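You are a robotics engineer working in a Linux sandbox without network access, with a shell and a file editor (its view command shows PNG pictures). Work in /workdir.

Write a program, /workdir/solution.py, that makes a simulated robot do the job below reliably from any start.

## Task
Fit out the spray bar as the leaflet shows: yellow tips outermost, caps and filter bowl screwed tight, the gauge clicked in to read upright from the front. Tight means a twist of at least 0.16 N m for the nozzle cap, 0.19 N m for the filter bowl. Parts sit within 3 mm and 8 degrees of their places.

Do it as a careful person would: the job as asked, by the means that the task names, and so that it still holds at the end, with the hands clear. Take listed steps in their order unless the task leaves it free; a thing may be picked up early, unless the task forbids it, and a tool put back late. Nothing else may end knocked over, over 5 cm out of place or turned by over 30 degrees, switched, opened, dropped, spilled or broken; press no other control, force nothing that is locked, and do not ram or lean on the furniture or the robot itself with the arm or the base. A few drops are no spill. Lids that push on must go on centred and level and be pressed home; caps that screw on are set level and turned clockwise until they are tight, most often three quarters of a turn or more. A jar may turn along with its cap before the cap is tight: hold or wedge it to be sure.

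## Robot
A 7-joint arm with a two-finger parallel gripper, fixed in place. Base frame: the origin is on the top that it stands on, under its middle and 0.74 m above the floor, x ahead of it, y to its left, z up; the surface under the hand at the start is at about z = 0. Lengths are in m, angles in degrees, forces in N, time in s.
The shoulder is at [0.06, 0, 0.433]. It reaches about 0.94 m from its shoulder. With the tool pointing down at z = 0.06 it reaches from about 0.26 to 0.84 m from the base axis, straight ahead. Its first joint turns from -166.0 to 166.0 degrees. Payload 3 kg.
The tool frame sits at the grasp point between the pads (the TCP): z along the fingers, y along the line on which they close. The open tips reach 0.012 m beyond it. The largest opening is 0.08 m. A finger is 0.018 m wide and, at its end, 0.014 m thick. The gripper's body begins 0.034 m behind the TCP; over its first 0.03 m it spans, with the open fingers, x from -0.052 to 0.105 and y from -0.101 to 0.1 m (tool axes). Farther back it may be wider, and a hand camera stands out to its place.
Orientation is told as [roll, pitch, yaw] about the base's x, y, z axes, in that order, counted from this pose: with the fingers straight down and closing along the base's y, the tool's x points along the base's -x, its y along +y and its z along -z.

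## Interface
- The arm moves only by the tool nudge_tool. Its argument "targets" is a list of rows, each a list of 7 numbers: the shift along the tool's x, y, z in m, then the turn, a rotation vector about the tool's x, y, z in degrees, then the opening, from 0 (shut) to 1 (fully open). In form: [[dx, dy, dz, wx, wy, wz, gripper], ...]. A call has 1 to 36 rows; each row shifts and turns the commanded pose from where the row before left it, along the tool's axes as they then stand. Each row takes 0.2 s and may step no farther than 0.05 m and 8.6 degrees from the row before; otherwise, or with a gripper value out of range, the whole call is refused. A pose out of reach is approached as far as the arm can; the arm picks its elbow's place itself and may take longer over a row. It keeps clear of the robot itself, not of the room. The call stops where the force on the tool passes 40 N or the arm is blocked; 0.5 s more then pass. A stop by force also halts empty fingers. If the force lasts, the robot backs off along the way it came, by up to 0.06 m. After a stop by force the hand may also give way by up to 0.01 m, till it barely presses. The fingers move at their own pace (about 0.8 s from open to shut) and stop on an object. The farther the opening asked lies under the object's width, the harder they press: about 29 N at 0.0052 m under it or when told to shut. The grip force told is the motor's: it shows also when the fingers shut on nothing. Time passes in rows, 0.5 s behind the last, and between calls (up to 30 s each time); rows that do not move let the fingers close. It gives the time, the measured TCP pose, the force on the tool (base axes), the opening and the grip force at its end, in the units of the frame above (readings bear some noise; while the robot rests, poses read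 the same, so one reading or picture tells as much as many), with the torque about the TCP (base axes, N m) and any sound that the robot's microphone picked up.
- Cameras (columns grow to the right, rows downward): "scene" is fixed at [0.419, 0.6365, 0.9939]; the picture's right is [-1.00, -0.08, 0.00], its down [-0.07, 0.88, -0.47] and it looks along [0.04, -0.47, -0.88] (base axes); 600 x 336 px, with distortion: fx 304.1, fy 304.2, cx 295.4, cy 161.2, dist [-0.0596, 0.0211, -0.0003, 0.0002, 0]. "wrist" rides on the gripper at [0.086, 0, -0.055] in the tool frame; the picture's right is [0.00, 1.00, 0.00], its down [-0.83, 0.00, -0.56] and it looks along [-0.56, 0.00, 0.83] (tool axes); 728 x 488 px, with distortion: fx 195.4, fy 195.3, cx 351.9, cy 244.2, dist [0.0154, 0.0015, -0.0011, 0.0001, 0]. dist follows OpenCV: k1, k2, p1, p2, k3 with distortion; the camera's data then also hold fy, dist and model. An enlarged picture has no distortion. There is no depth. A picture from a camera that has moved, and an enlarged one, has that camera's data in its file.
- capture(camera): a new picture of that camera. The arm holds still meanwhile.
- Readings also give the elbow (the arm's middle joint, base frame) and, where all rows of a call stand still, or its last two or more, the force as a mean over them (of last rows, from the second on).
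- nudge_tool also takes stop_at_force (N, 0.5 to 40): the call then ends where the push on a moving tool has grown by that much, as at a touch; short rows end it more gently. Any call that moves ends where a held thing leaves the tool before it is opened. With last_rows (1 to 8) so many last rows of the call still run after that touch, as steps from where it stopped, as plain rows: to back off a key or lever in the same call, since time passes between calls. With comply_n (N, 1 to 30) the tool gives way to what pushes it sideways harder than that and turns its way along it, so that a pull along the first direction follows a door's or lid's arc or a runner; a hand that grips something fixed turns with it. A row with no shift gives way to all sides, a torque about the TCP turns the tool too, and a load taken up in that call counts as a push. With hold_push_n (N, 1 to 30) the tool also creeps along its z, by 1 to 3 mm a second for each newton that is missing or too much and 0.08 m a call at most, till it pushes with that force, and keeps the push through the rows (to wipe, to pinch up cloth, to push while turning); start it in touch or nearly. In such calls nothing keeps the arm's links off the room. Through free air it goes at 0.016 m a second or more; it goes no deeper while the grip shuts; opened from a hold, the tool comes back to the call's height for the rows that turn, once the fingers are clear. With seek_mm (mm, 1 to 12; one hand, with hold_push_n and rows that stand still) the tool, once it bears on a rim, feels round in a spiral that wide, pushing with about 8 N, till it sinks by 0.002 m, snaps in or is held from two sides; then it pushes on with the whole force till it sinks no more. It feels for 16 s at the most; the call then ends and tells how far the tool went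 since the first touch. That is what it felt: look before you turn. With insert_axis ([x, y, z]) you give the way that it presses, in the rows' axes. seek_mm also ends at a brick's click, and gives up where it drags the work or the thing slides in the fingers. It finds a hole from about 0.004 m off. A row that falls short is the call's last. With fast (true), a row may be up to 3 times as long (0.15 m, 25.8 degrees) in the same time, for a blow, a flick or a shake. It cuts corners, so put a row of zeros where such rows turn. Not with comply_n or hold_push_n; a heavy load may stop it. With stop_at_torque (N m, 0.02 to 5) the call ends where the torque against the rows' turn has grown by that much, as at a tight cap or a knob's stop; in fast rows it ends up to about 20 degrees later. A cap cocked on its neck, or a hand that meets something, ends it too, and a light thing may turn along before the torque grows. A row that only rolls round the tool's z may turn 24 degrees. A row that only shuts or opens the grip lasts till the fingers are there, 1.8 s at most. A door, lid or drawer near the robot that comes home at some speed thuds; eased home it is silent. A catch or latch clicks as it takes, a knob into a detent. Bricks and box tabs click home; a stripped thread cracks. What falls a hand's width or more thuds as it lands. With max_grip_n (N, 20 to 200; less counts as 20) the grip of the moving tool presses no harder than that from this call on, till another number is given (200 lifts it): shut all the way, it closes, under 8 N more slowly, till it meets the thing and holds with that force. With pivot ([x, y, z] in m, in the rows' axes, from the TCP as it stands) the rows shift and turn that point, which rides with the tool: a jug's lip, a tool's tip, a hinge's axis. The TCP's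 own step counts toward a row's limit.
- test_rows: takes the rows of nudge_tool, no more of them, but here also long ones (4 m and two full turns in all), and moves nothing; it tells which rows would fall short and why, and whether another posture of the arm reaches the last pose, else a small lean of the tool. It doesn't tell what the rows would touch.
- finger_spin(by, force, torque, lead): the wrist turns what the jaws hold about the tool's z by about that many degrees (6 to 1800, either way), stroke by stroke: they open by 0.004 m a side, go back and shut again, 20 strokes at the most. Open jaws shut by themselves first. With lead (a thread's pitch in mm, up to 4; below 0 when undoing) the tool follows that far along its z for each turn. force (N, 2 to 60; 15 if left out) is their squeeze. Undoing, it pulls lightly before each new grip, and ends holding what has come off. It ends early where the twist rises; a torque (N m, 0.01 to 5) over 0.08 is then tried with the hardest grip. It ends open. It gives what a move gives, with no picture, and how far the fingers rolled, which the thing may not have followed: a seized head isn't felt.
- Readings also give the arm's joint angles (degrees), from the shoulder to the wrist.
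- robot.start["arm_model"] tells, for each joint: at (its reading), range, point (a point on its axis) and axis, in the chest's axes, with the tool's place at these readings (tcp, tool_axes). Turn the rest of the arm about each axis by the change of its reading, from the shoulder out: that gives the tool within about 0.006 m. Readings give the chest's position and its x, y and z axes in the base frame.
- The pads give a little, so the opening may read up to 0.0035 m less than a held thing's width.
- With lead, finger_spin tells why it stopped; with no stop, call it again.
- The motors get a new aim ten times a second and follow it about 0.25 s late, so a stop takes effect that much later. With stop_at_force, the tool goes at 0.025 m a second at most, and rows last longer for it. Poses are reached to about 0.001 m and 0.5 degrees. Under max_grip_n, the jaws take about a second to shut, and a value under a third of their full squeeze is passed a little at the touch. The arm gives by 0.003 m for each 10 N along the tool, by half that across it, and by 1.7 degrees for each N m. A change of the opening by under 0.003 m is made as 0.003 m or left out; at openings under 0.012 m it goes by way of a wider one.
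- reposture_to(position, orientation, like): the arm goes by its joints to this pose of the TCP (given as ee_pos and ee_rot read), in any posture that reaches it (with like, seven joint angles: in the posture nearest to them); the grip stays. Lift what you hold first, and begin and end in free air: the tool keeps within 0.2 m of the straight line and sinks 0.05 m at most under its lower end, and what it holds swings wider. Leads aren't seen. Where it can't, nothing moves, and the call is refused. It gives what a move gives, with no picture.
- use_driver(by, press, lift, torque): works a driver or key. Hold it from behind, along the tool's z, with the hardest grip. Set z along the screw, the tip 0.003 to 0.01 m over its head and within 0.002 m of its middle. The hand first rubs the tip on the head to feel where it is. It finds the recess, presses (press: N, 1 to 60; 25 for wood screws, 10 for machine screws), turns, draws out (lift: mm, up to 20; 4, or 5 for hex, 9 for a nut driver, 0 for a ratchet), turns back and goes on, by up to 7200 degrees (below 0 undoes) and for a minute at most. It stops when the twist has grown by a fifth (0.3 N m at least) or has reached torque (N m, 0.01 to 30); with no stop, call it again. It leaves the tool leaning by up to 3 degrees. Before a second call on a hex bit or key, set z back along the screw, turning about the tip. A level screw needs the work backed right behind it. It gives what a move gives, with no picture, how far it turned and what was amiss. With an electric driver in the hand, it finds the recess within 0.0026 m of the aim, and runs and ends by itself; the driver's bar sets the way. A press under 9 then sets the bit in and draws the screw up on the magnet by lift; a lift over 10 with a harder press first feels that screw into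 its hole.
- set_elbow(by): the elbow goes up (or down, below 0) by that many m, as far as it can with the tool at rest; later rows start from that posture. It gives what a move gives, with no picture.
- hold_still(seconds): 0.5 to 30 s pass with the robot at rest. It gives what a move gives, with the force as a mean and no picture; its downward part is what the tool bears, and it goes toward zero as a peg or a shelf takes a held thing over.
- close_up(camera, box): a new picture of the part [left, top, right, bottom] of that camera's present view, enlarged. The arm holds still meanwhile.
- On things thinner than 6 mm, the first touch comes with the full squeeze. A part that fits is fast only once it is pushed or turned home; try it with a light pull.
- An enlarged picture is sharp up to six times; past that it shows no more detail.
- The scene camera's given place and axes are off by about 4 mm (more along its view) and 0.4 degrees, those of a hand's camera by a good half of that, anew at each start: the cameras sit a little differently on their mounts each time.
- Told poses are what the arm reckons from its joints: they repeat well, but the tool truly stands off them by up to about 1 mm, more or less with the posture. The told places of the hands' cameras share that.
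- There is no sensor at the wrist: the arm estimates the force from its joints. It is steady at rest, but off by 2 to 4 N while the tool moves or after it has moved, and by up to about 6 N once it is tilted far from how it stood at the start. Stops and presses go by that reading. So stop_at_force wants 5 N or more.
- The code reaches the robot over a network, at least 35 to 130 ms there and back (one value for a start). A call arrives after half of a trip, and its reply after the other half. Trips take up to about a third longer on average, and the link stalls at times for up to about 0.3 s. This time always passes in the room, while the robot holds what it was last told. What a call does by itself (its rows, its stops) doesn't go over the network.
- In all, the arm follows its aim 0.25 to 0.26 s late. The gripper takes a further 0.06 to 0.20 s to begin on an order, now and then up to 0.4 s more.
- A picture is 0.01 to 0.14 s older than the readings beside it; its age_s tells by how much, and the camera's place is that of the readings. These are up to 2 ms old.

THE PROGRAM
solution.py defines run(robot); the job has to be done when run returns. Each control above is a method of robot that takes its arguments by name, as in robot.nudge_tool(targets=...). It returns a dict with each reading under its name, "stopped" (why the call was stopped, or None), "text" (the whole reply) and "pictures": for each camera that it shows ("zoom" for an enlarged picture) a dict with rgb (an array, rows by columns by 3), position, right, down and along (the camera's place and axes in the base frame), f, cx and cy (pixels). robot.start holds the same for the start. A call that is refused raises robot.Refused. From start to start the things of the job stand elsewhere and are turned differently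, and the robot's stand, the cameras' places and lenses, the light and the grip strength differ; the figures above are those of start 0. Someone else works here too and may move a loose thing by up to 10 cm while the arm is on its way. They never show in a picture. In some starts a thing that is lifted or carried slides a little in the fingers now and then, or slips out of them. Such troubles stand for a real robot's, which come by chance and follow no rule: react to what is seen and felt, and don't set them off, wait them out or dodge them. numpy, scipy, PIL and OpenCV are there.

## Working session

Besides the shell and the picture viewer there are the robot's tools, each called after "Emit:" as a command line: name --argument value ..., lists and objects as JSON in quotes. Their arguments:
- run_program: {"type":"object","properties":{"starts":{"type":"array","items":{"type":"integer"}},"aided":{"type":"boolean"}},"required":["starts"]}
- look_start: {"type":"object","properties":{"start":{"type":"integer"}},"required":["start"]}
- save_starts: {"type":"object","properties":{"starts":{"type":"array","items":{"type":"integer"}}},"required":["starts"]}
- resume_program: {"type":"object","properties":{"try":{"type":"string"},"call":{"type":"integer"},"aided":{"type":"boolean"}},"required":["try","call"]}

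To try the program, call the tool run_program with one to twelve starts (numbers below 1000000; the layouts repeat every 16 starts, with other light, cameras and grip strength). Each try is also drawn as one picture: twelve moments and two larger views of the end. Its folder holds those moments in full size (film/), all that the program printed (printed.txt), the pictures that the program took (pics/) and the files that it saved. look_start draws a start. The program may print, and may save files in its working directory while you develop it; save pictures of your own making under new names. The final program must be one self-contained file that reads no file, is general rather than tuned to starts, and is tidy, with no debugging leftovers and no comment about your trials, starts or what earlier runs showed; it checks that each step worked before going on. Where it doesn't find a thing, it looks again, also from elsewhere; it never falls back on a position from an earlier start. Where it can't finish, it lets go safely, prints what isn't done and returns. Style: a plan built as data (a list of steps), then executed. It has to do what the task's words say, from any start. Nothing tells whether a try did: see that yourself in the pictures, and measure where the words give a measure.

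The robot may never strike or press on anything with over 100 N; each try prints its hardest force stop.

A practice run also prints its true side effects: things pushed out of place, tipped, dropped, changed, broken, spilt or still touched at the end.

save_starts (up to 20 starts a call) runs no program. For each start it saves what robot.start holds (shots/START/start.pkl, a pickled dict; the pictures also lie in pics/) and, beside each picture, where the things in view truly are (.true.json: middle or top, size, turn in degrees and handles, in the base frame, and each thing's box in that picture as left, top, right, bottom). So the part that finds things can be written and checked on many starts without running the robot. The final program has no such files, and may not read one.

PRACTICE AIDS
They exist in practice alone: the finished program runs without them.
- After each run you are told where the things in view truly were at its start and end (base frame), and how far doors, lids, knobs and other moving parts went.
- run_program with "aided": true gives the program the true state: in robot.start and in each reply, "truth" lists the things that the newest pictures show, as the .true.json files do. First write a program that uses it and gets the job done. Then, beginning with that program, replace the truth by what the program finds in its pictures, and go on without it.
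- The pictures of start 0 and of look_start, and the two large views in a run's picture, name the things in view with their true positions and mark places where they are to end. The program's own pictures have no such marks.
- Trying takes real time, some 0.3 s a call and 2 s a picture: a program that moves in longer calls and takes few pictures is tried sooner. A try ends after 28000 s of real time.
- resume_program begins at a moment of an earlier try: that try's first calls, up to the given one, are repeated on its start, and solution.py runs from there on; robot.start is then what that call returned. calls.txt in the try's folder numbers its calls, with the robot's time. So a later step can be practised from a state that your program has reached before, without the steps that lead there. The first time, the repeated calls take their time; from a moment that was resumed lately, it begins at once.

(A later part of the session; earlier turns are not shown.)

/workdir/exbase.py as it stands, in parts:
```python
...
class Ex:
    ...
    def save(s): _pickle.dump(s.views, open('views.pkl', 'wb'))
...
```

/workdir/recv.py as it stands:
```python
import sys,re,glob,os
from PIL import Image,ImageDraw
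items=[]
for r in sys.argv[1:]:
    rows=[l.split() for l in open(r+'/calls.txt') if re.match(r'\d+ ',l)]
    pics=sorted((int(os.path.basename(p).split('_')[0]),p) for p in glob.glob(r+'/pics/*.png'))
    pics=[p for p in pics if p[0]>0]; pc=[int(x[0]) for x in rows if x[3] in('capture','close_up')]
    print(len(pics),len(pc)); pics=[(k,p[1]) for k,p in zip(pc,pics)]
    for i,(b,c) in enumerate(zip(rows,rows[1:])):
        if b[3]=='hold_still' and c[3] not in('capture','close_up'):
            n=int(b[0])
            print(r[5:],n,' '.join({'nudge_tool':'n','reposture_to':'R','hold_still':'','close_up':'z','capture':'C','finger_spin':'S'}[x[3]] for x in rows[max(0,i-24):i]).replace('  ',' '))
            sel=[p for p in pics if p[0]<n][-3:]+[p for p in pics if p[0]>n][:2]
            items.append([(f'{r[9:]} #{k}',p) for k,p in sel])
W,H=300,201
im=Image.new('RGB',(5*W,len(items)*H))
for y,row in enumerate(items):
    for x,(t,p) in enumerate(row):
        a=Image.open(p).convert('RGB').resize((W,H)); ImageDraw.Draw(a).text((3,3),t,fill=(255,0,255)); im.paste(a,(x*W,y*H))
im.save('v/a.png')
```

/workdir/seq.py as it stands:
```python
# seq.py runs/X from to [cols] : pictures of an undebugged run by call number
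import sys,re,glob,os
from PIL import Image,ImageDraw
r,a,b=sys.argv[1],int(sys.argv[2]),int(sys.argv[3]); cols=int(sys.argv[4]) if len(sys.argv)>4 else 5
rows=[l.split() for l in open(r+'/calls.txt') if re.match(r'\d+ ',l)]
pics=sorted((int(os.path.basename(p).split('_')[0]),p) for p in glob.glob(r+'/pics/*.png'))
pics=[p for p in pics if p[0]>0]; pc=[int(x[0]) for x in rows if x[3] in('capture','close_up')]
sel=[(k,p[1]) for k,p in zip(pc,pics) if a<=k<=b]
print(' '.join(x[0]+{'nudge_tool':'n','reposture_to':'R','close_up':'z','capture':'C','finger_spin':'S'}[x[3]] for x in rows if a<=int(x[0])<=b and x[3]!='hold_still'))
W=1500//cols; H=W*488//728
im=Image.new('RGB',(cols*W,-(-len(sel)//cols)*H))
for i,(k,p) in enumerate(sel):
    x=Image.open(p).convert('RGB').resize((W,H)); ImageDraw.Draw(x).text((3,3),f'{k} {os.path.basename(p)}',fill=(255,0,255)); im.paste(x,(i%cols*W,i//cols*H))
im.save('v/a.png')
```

View /workdir/v/a.png

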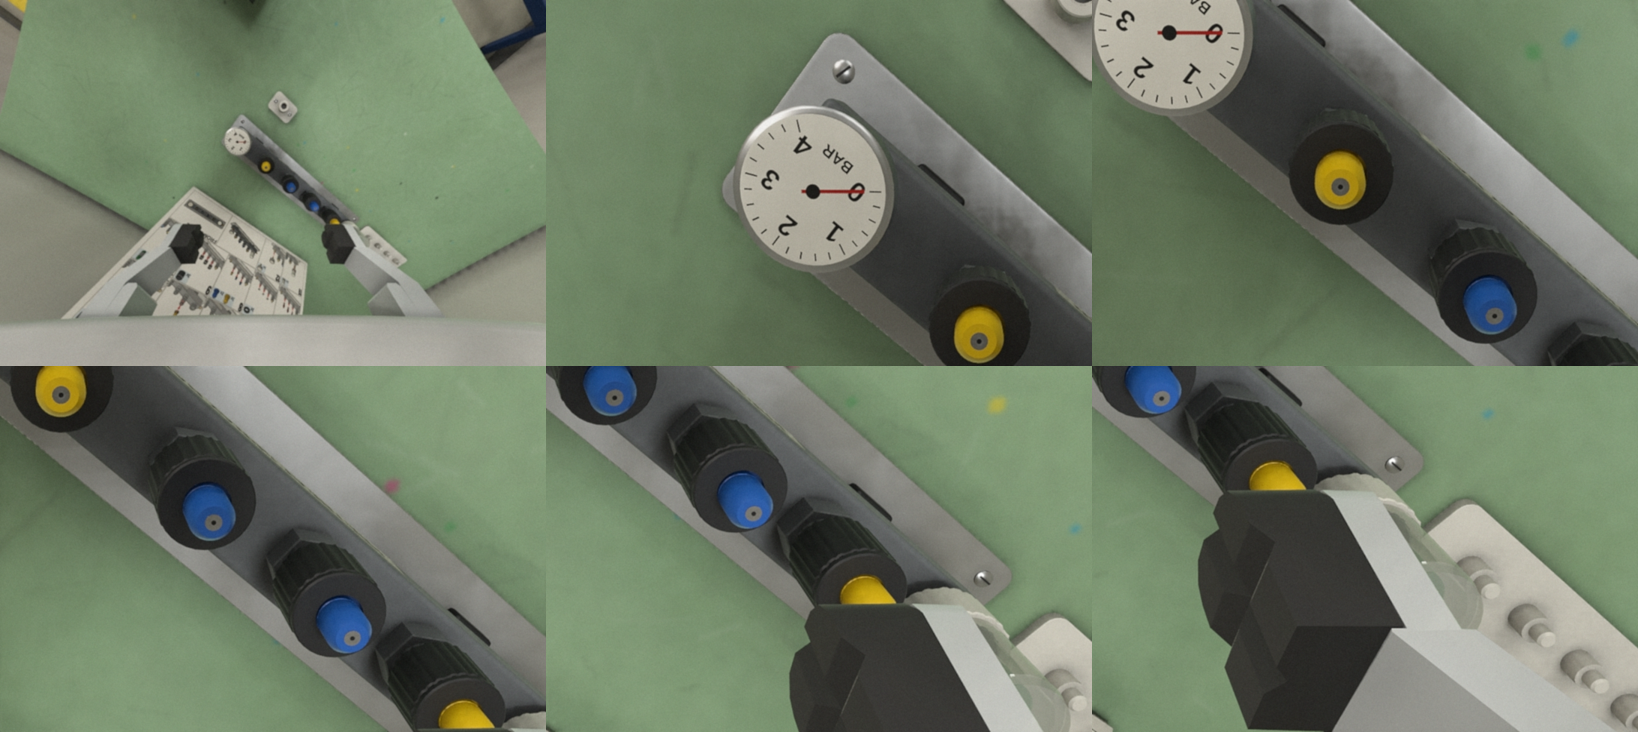

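```bash
cd /workdir; python recv.py runs/060_start259 runs/060_start260 runs/060_start261 runs/060_start264 && cp v/a.png v/r1.png; python recv.py runs/060_start265 runs/060_start268 runs/060_start269 runs/060_start270 && cp v/a.png v/r2.png; grep -h -i -E "thud|stopped|left the" runs/060_start260/calls.txt | head
```

```text
196 196
060_start259 181 n n n n n n n n z n R R C z n n n z n n
215 215
060_start260 216 z n R R C z n n n z n n n n n z R R z
060_start260 342 n n n n C n R C z n n n z n n n n n z
060_start260 808 n n n n n n z n R R R C z n n n z n n n
182 182
060_start261 175 z n n n n n n n z n R R C z n n n z n n
230 230
060_start264 225 z z n n n n n n R R n n n n n C R R z z
060_start264 857 z R R R z z n n n n n n n z n R R C z
201 201
060_start265 442 n n n n n n n n z n R R C z n n n z n n
206 206
060_start268 221 z n n n n z R R z z n n n n S S n n n z
227 227
060_start269 455 z z n n n n n n R R n n n n n C R R z z
203 203
060_start270 113  C z z n R C z n n n z n n n n n z
```

View /workdir/v/r1.png

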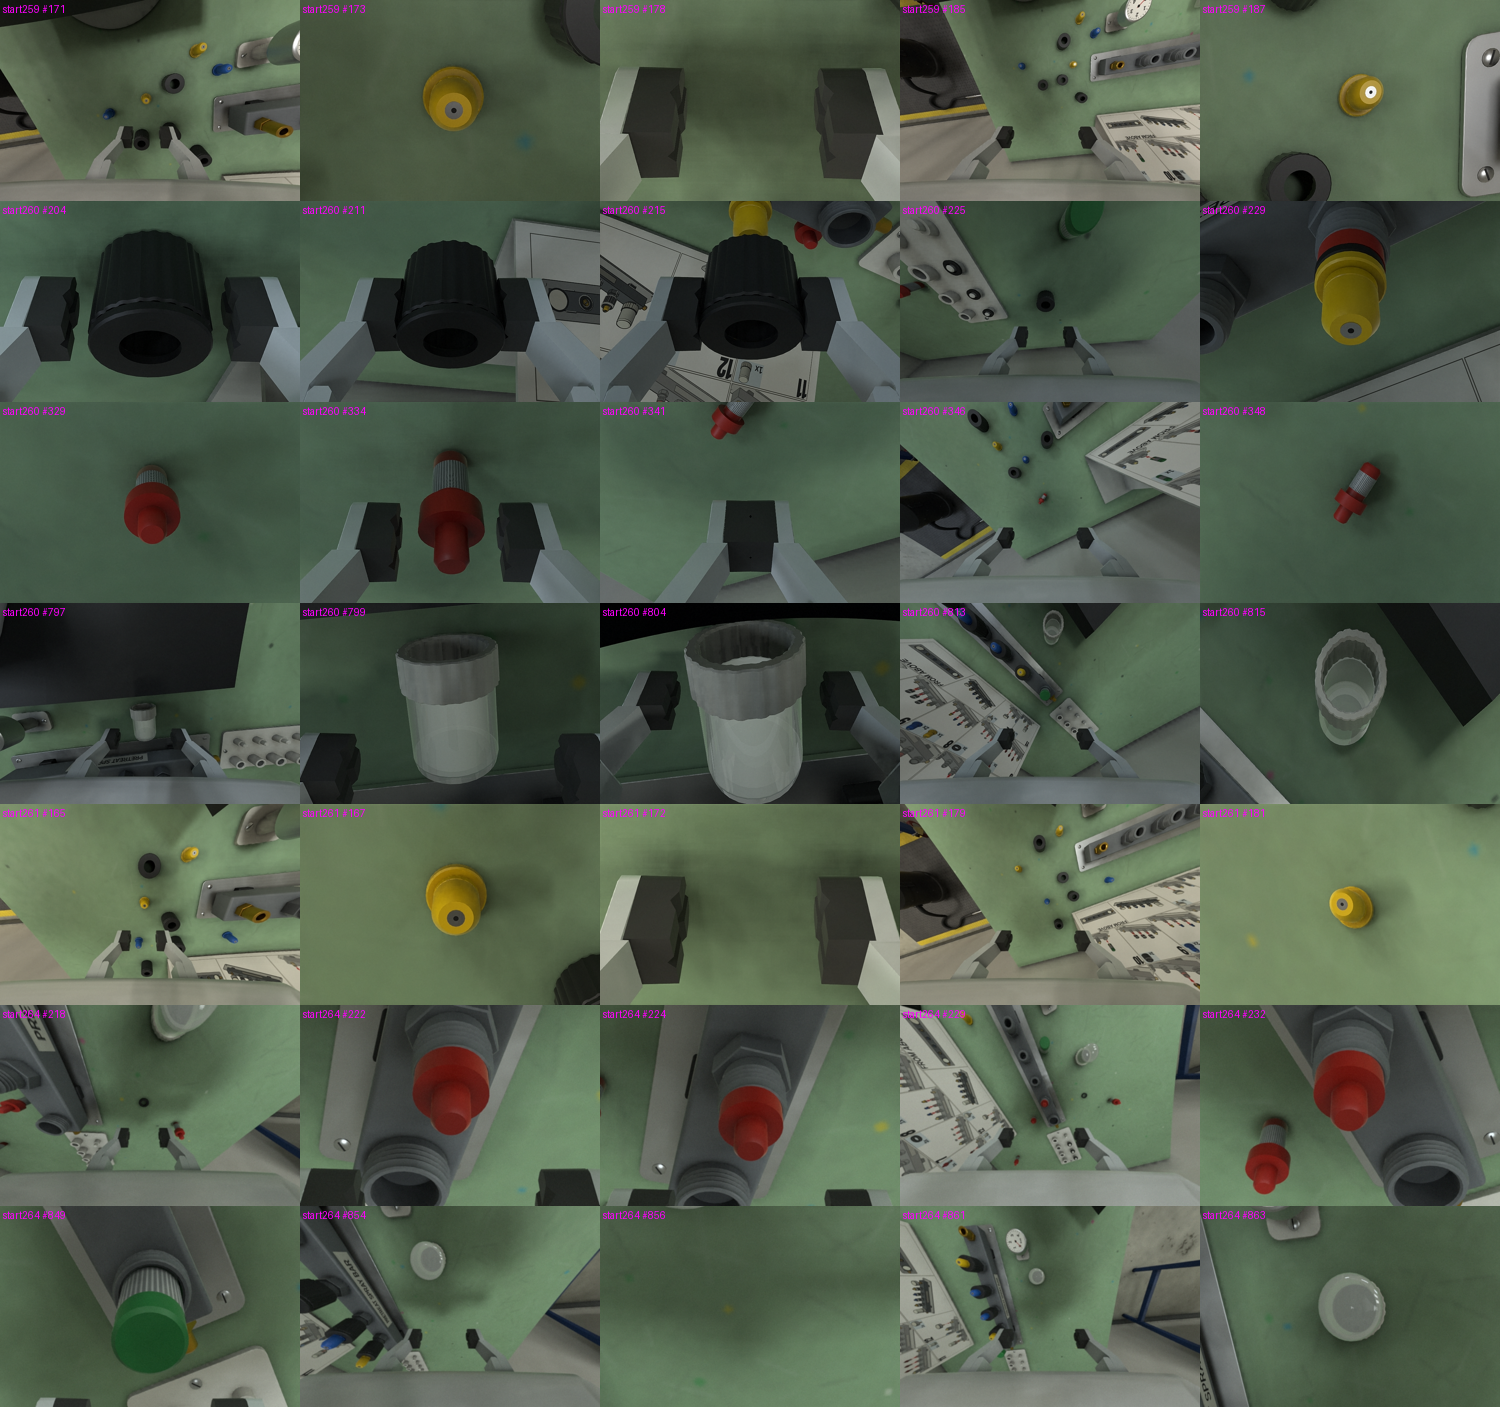

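View /workdir/v/r2.png

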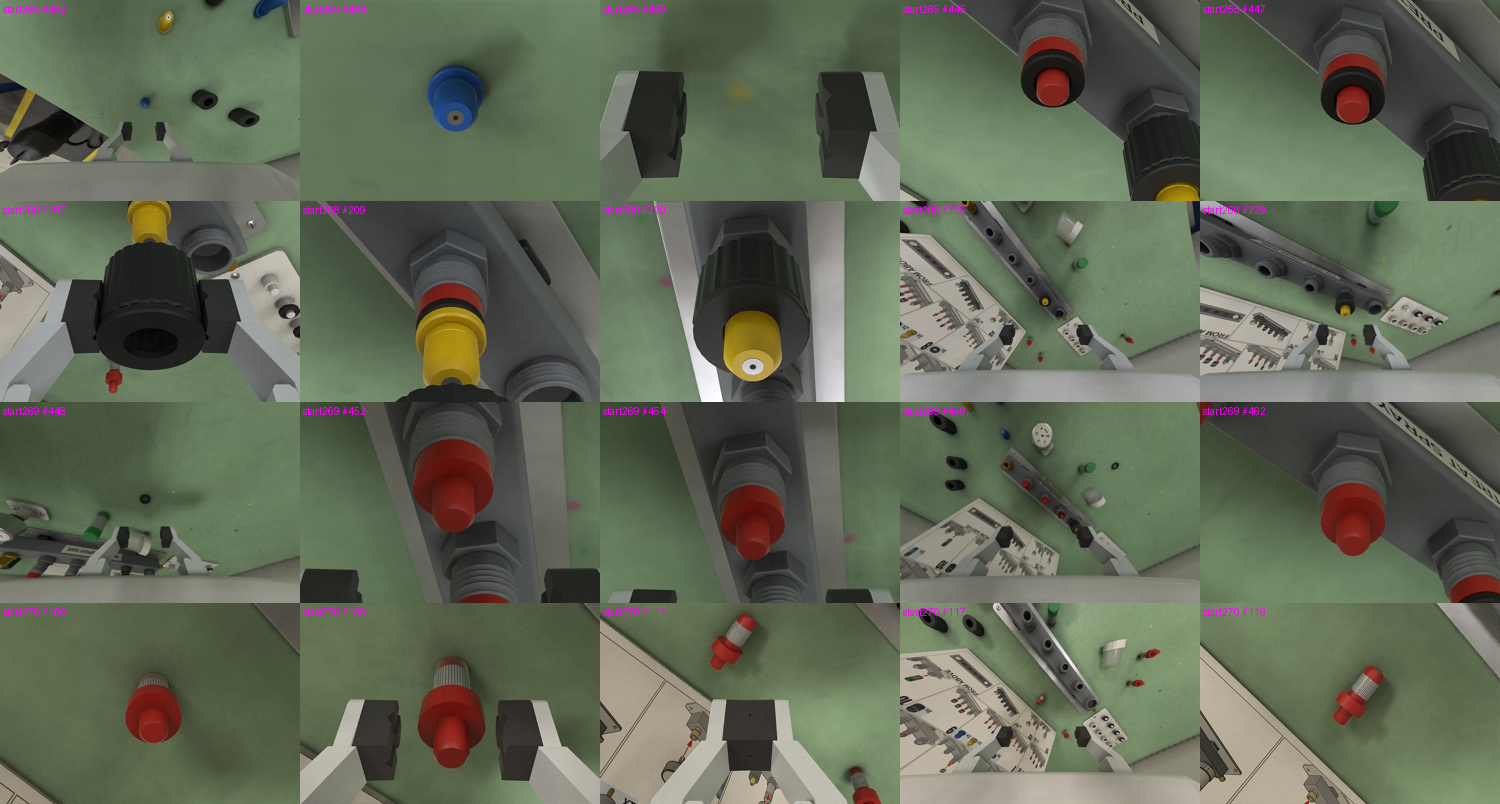

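```bash
cd /workdir; python seq.py runs/060_start264 140 212 6 | cut -c1-600; cp v/a.png v/r1.png; python seq.py runs/060_start269 412 446 6| cut -c1-600; cp v/a.png v/r2.png;  python seq.py runs/060_start268 205 275 6| cut -c1-600; cp v/a.png v/r3.png; python - <<'E'
from PIL import Image
I=[Image.open(f'v/r{k}.png') for k in (1,2,3)]
im=Image.new('RGB',(1500,sum(i.height+12 for i in I)),'white'); y=0
for i in I: im.paste(i,(0,y)); y+=i.height+12
im.save('v/a.png')
E
```

```text
140n 141n 142n 143n 145z 146R 147R 149z 151z 152n 153n 154n 155n 156n 157n 158n 160z 161n 162R 163R 165C 167z 169z 170n 171n 172n 174z 175n 176n 177n 178n 180z 181R 182R 184z 186z 187n 188n 189n 190n 191n 192n 193n 195z 196R 198z 199R 201z 203z 204n 205n 206n 207n 208n 209n 210R 211R 212n
412R 414z 416z 417n 418n 419n 420n 421n 422n 423n 425z 426R 428z 429R 431z 433z 434n 435n 436n 437n 438n 439n 440R 441R 442n 443n 444n 445n 446n
205R 207z 209z 210n 211n 212n 213n 214S 215S 216n 217n 218n 220z 222R 223n 225C 226n 227R 229C 231z 232n 233n 234n 236z 237n 238S 239S 240n 241n 243z 244R 245R 247z 248n 249n 250n 251n 252n 254C 255R 256R 258z 259n 260R 261R 263C 265z 266n 267n 268n 270z 271n 272n 273n 274n
```

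View /workdir/v/a.png

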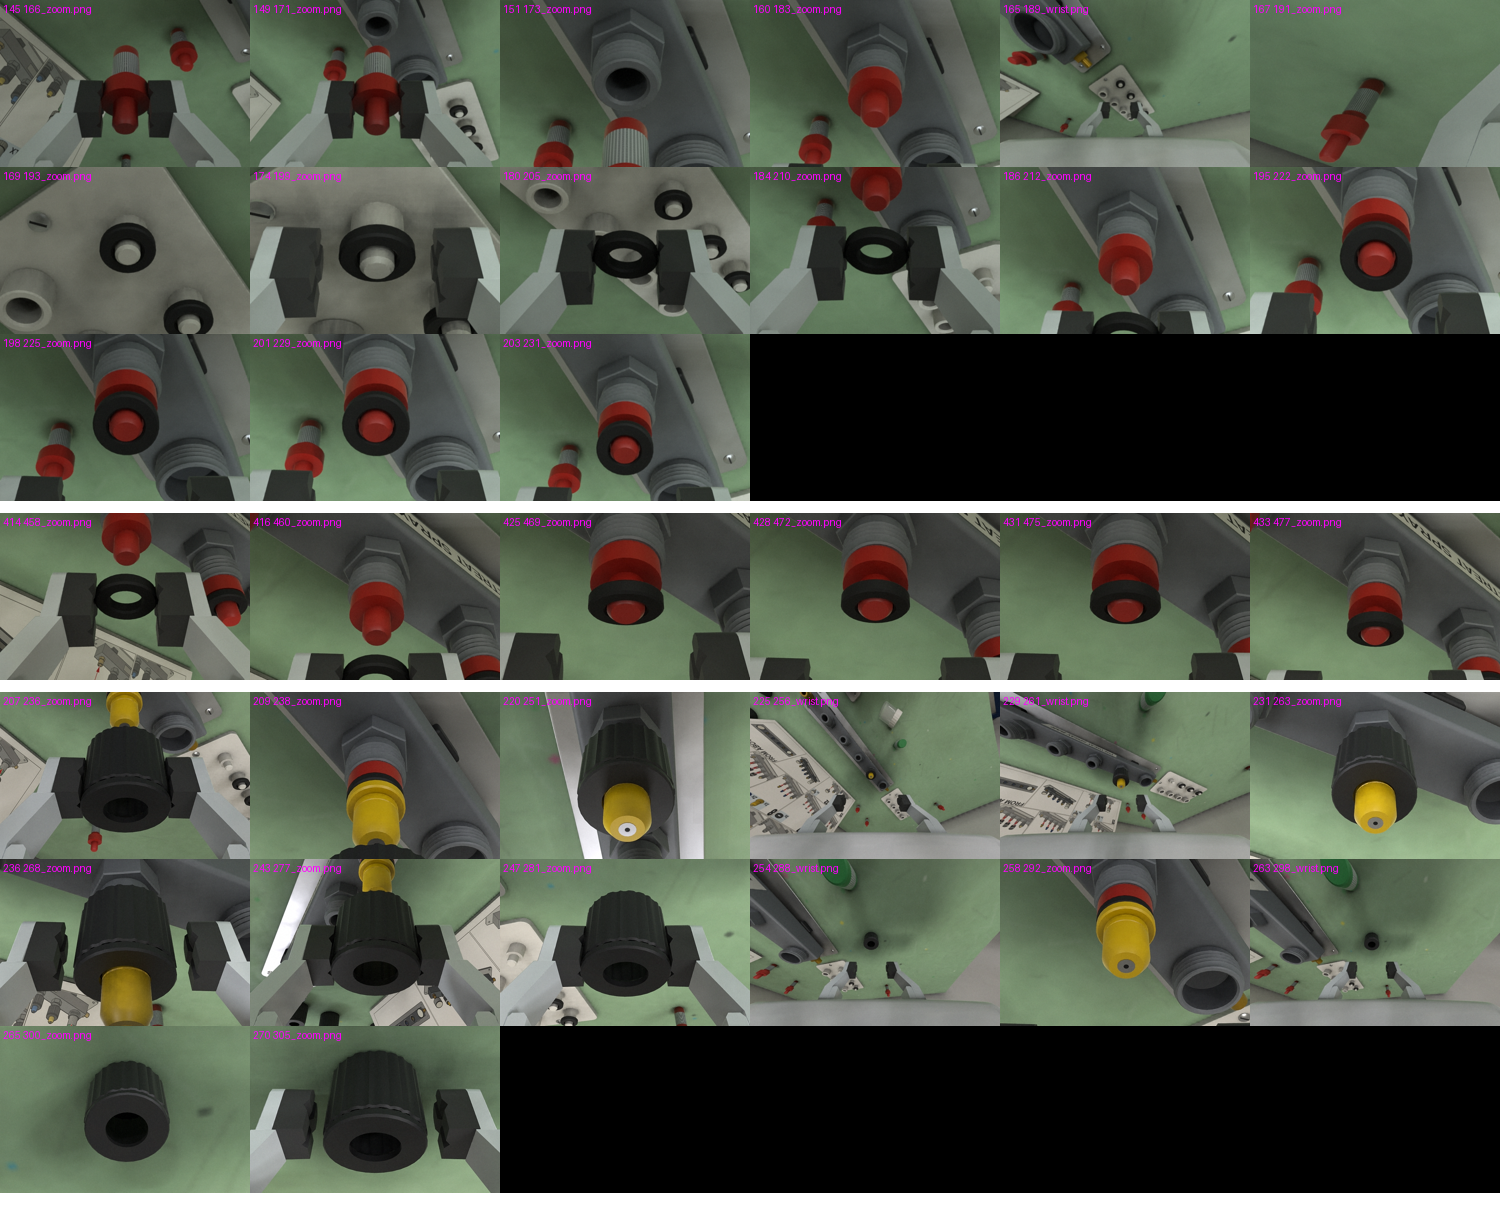

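```bash
cd /workdir; md5sum solution.py final_060.py; grep -n -E "open\(|truth|pickle|import " solution.py; grep -n "#" solution.py | cut -c1-150
```

```text
8c380dfee05592913400c825fdaea46a  solution.py
8c380dfee05592913400c825fdaea46a  final_060.py
2:from collections import Counter
3:from contextlib import contextmanager, suppress
4:from dataclasses import dataclass, replace
6:import cv2
7:import numpy as np
8:from scipy import ndimage
9:from scipy.sparse.csgraph import dijkstra
10:from scipy.spatial.transform import Rotation
21:# ---------------------------------------------------------------- geometry
162:# ---------------------------------------------------------------- the robot's own shape
170:    Cylinder(Pose(np.array([0.06, 0., 0.10]), UP), 0.094, 0.13),  # the berth that the arm gives its own base
192:# ---------------------------------------------------------------- pictures
194:# Mixes of log red, green and blue that make a colour stand out against the bench.
611:# ---------------------------------------------------------------- the parts and the bar
618:    shape: Shape            # as seen loose
619:    colour: str             # the mask that shows it
620:    mark: float             # the height of what that mask shows
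621:    width: float            # where it is gripped
622:    grip: float             # the height for the middle of the pads
623:    lowest: float           # the pads stay above this height
624:    entry: float            # where it begins to overlap what it goes onto
625:    catch: float            # below this it has found its way in
626:    seat: float             # where it belongs
627:    guide: tuple            # the shape of what it goes onto, and the height of that
628:    held: Shape = None      # as seen in the hand, if that differs
629:    fitted: Shape = None    # as seen on the bar, if that differs
630:    tilts: tuple = (0,)     # how far its axis rises when it lies on its side
631:    squeeze: float = 0.     # the opening that holds it
632:    torque: float = 0.      # the twist to screw it on with
633:    push: float = 7.        # the force to seat it with
634:    stride: float = 0.      # the opening with which the fingertips press it home
635:    slack: float = 0.       # how far it may tilt when it is let go on the bench
636:    play: float = 0.0006    # how far it may seem to shift in the fingers without having slid
637:    perch: float = 0.       # the height of its foot on a stand of its own
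694:# The bar's frame: from the filter neck along the bar, and away from its label. Sockets: place, radius, top, bore.
711:# What the fixed things look like from above: points of one height each, their mask, and how much they count.
776:# ---------------------------------------------------------------- what stands where
1018:# ---------------------------------------------------------------- the arm
1197:# ---------------------------------------------------------------- planning
1201:POINTS_AT_ONCE = 100_000  # bounds the memory that a search for room takes
1510:# ---------------------------------------------------------------- the work
1520:ARM_GIVE = 0.0003     # m for each N along the tool
1521:FINGER_TIPS = 0.012   # m beyond the TCP
1522:THREAD_LEAD = 3       # mm for each turn
1523:THREAD_LENGTH = 1200  # degrees from set on to tight, about
1524:TRIES = 3             # to put a part on with one grip
1525:NEEDLE_AT_REST = 220  # its bearing in the bar's frame when the dial reads upright from the front
1549:    # ---- moving and looking
1675:    # ---- the part in the hand
1699:    # ---- taking a part
1815:    # ---- putting it down on the bench
1857:    # ---- putting it on the bar
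1974:    # ---- checking it
2055:    # ---- one step of the plan
```

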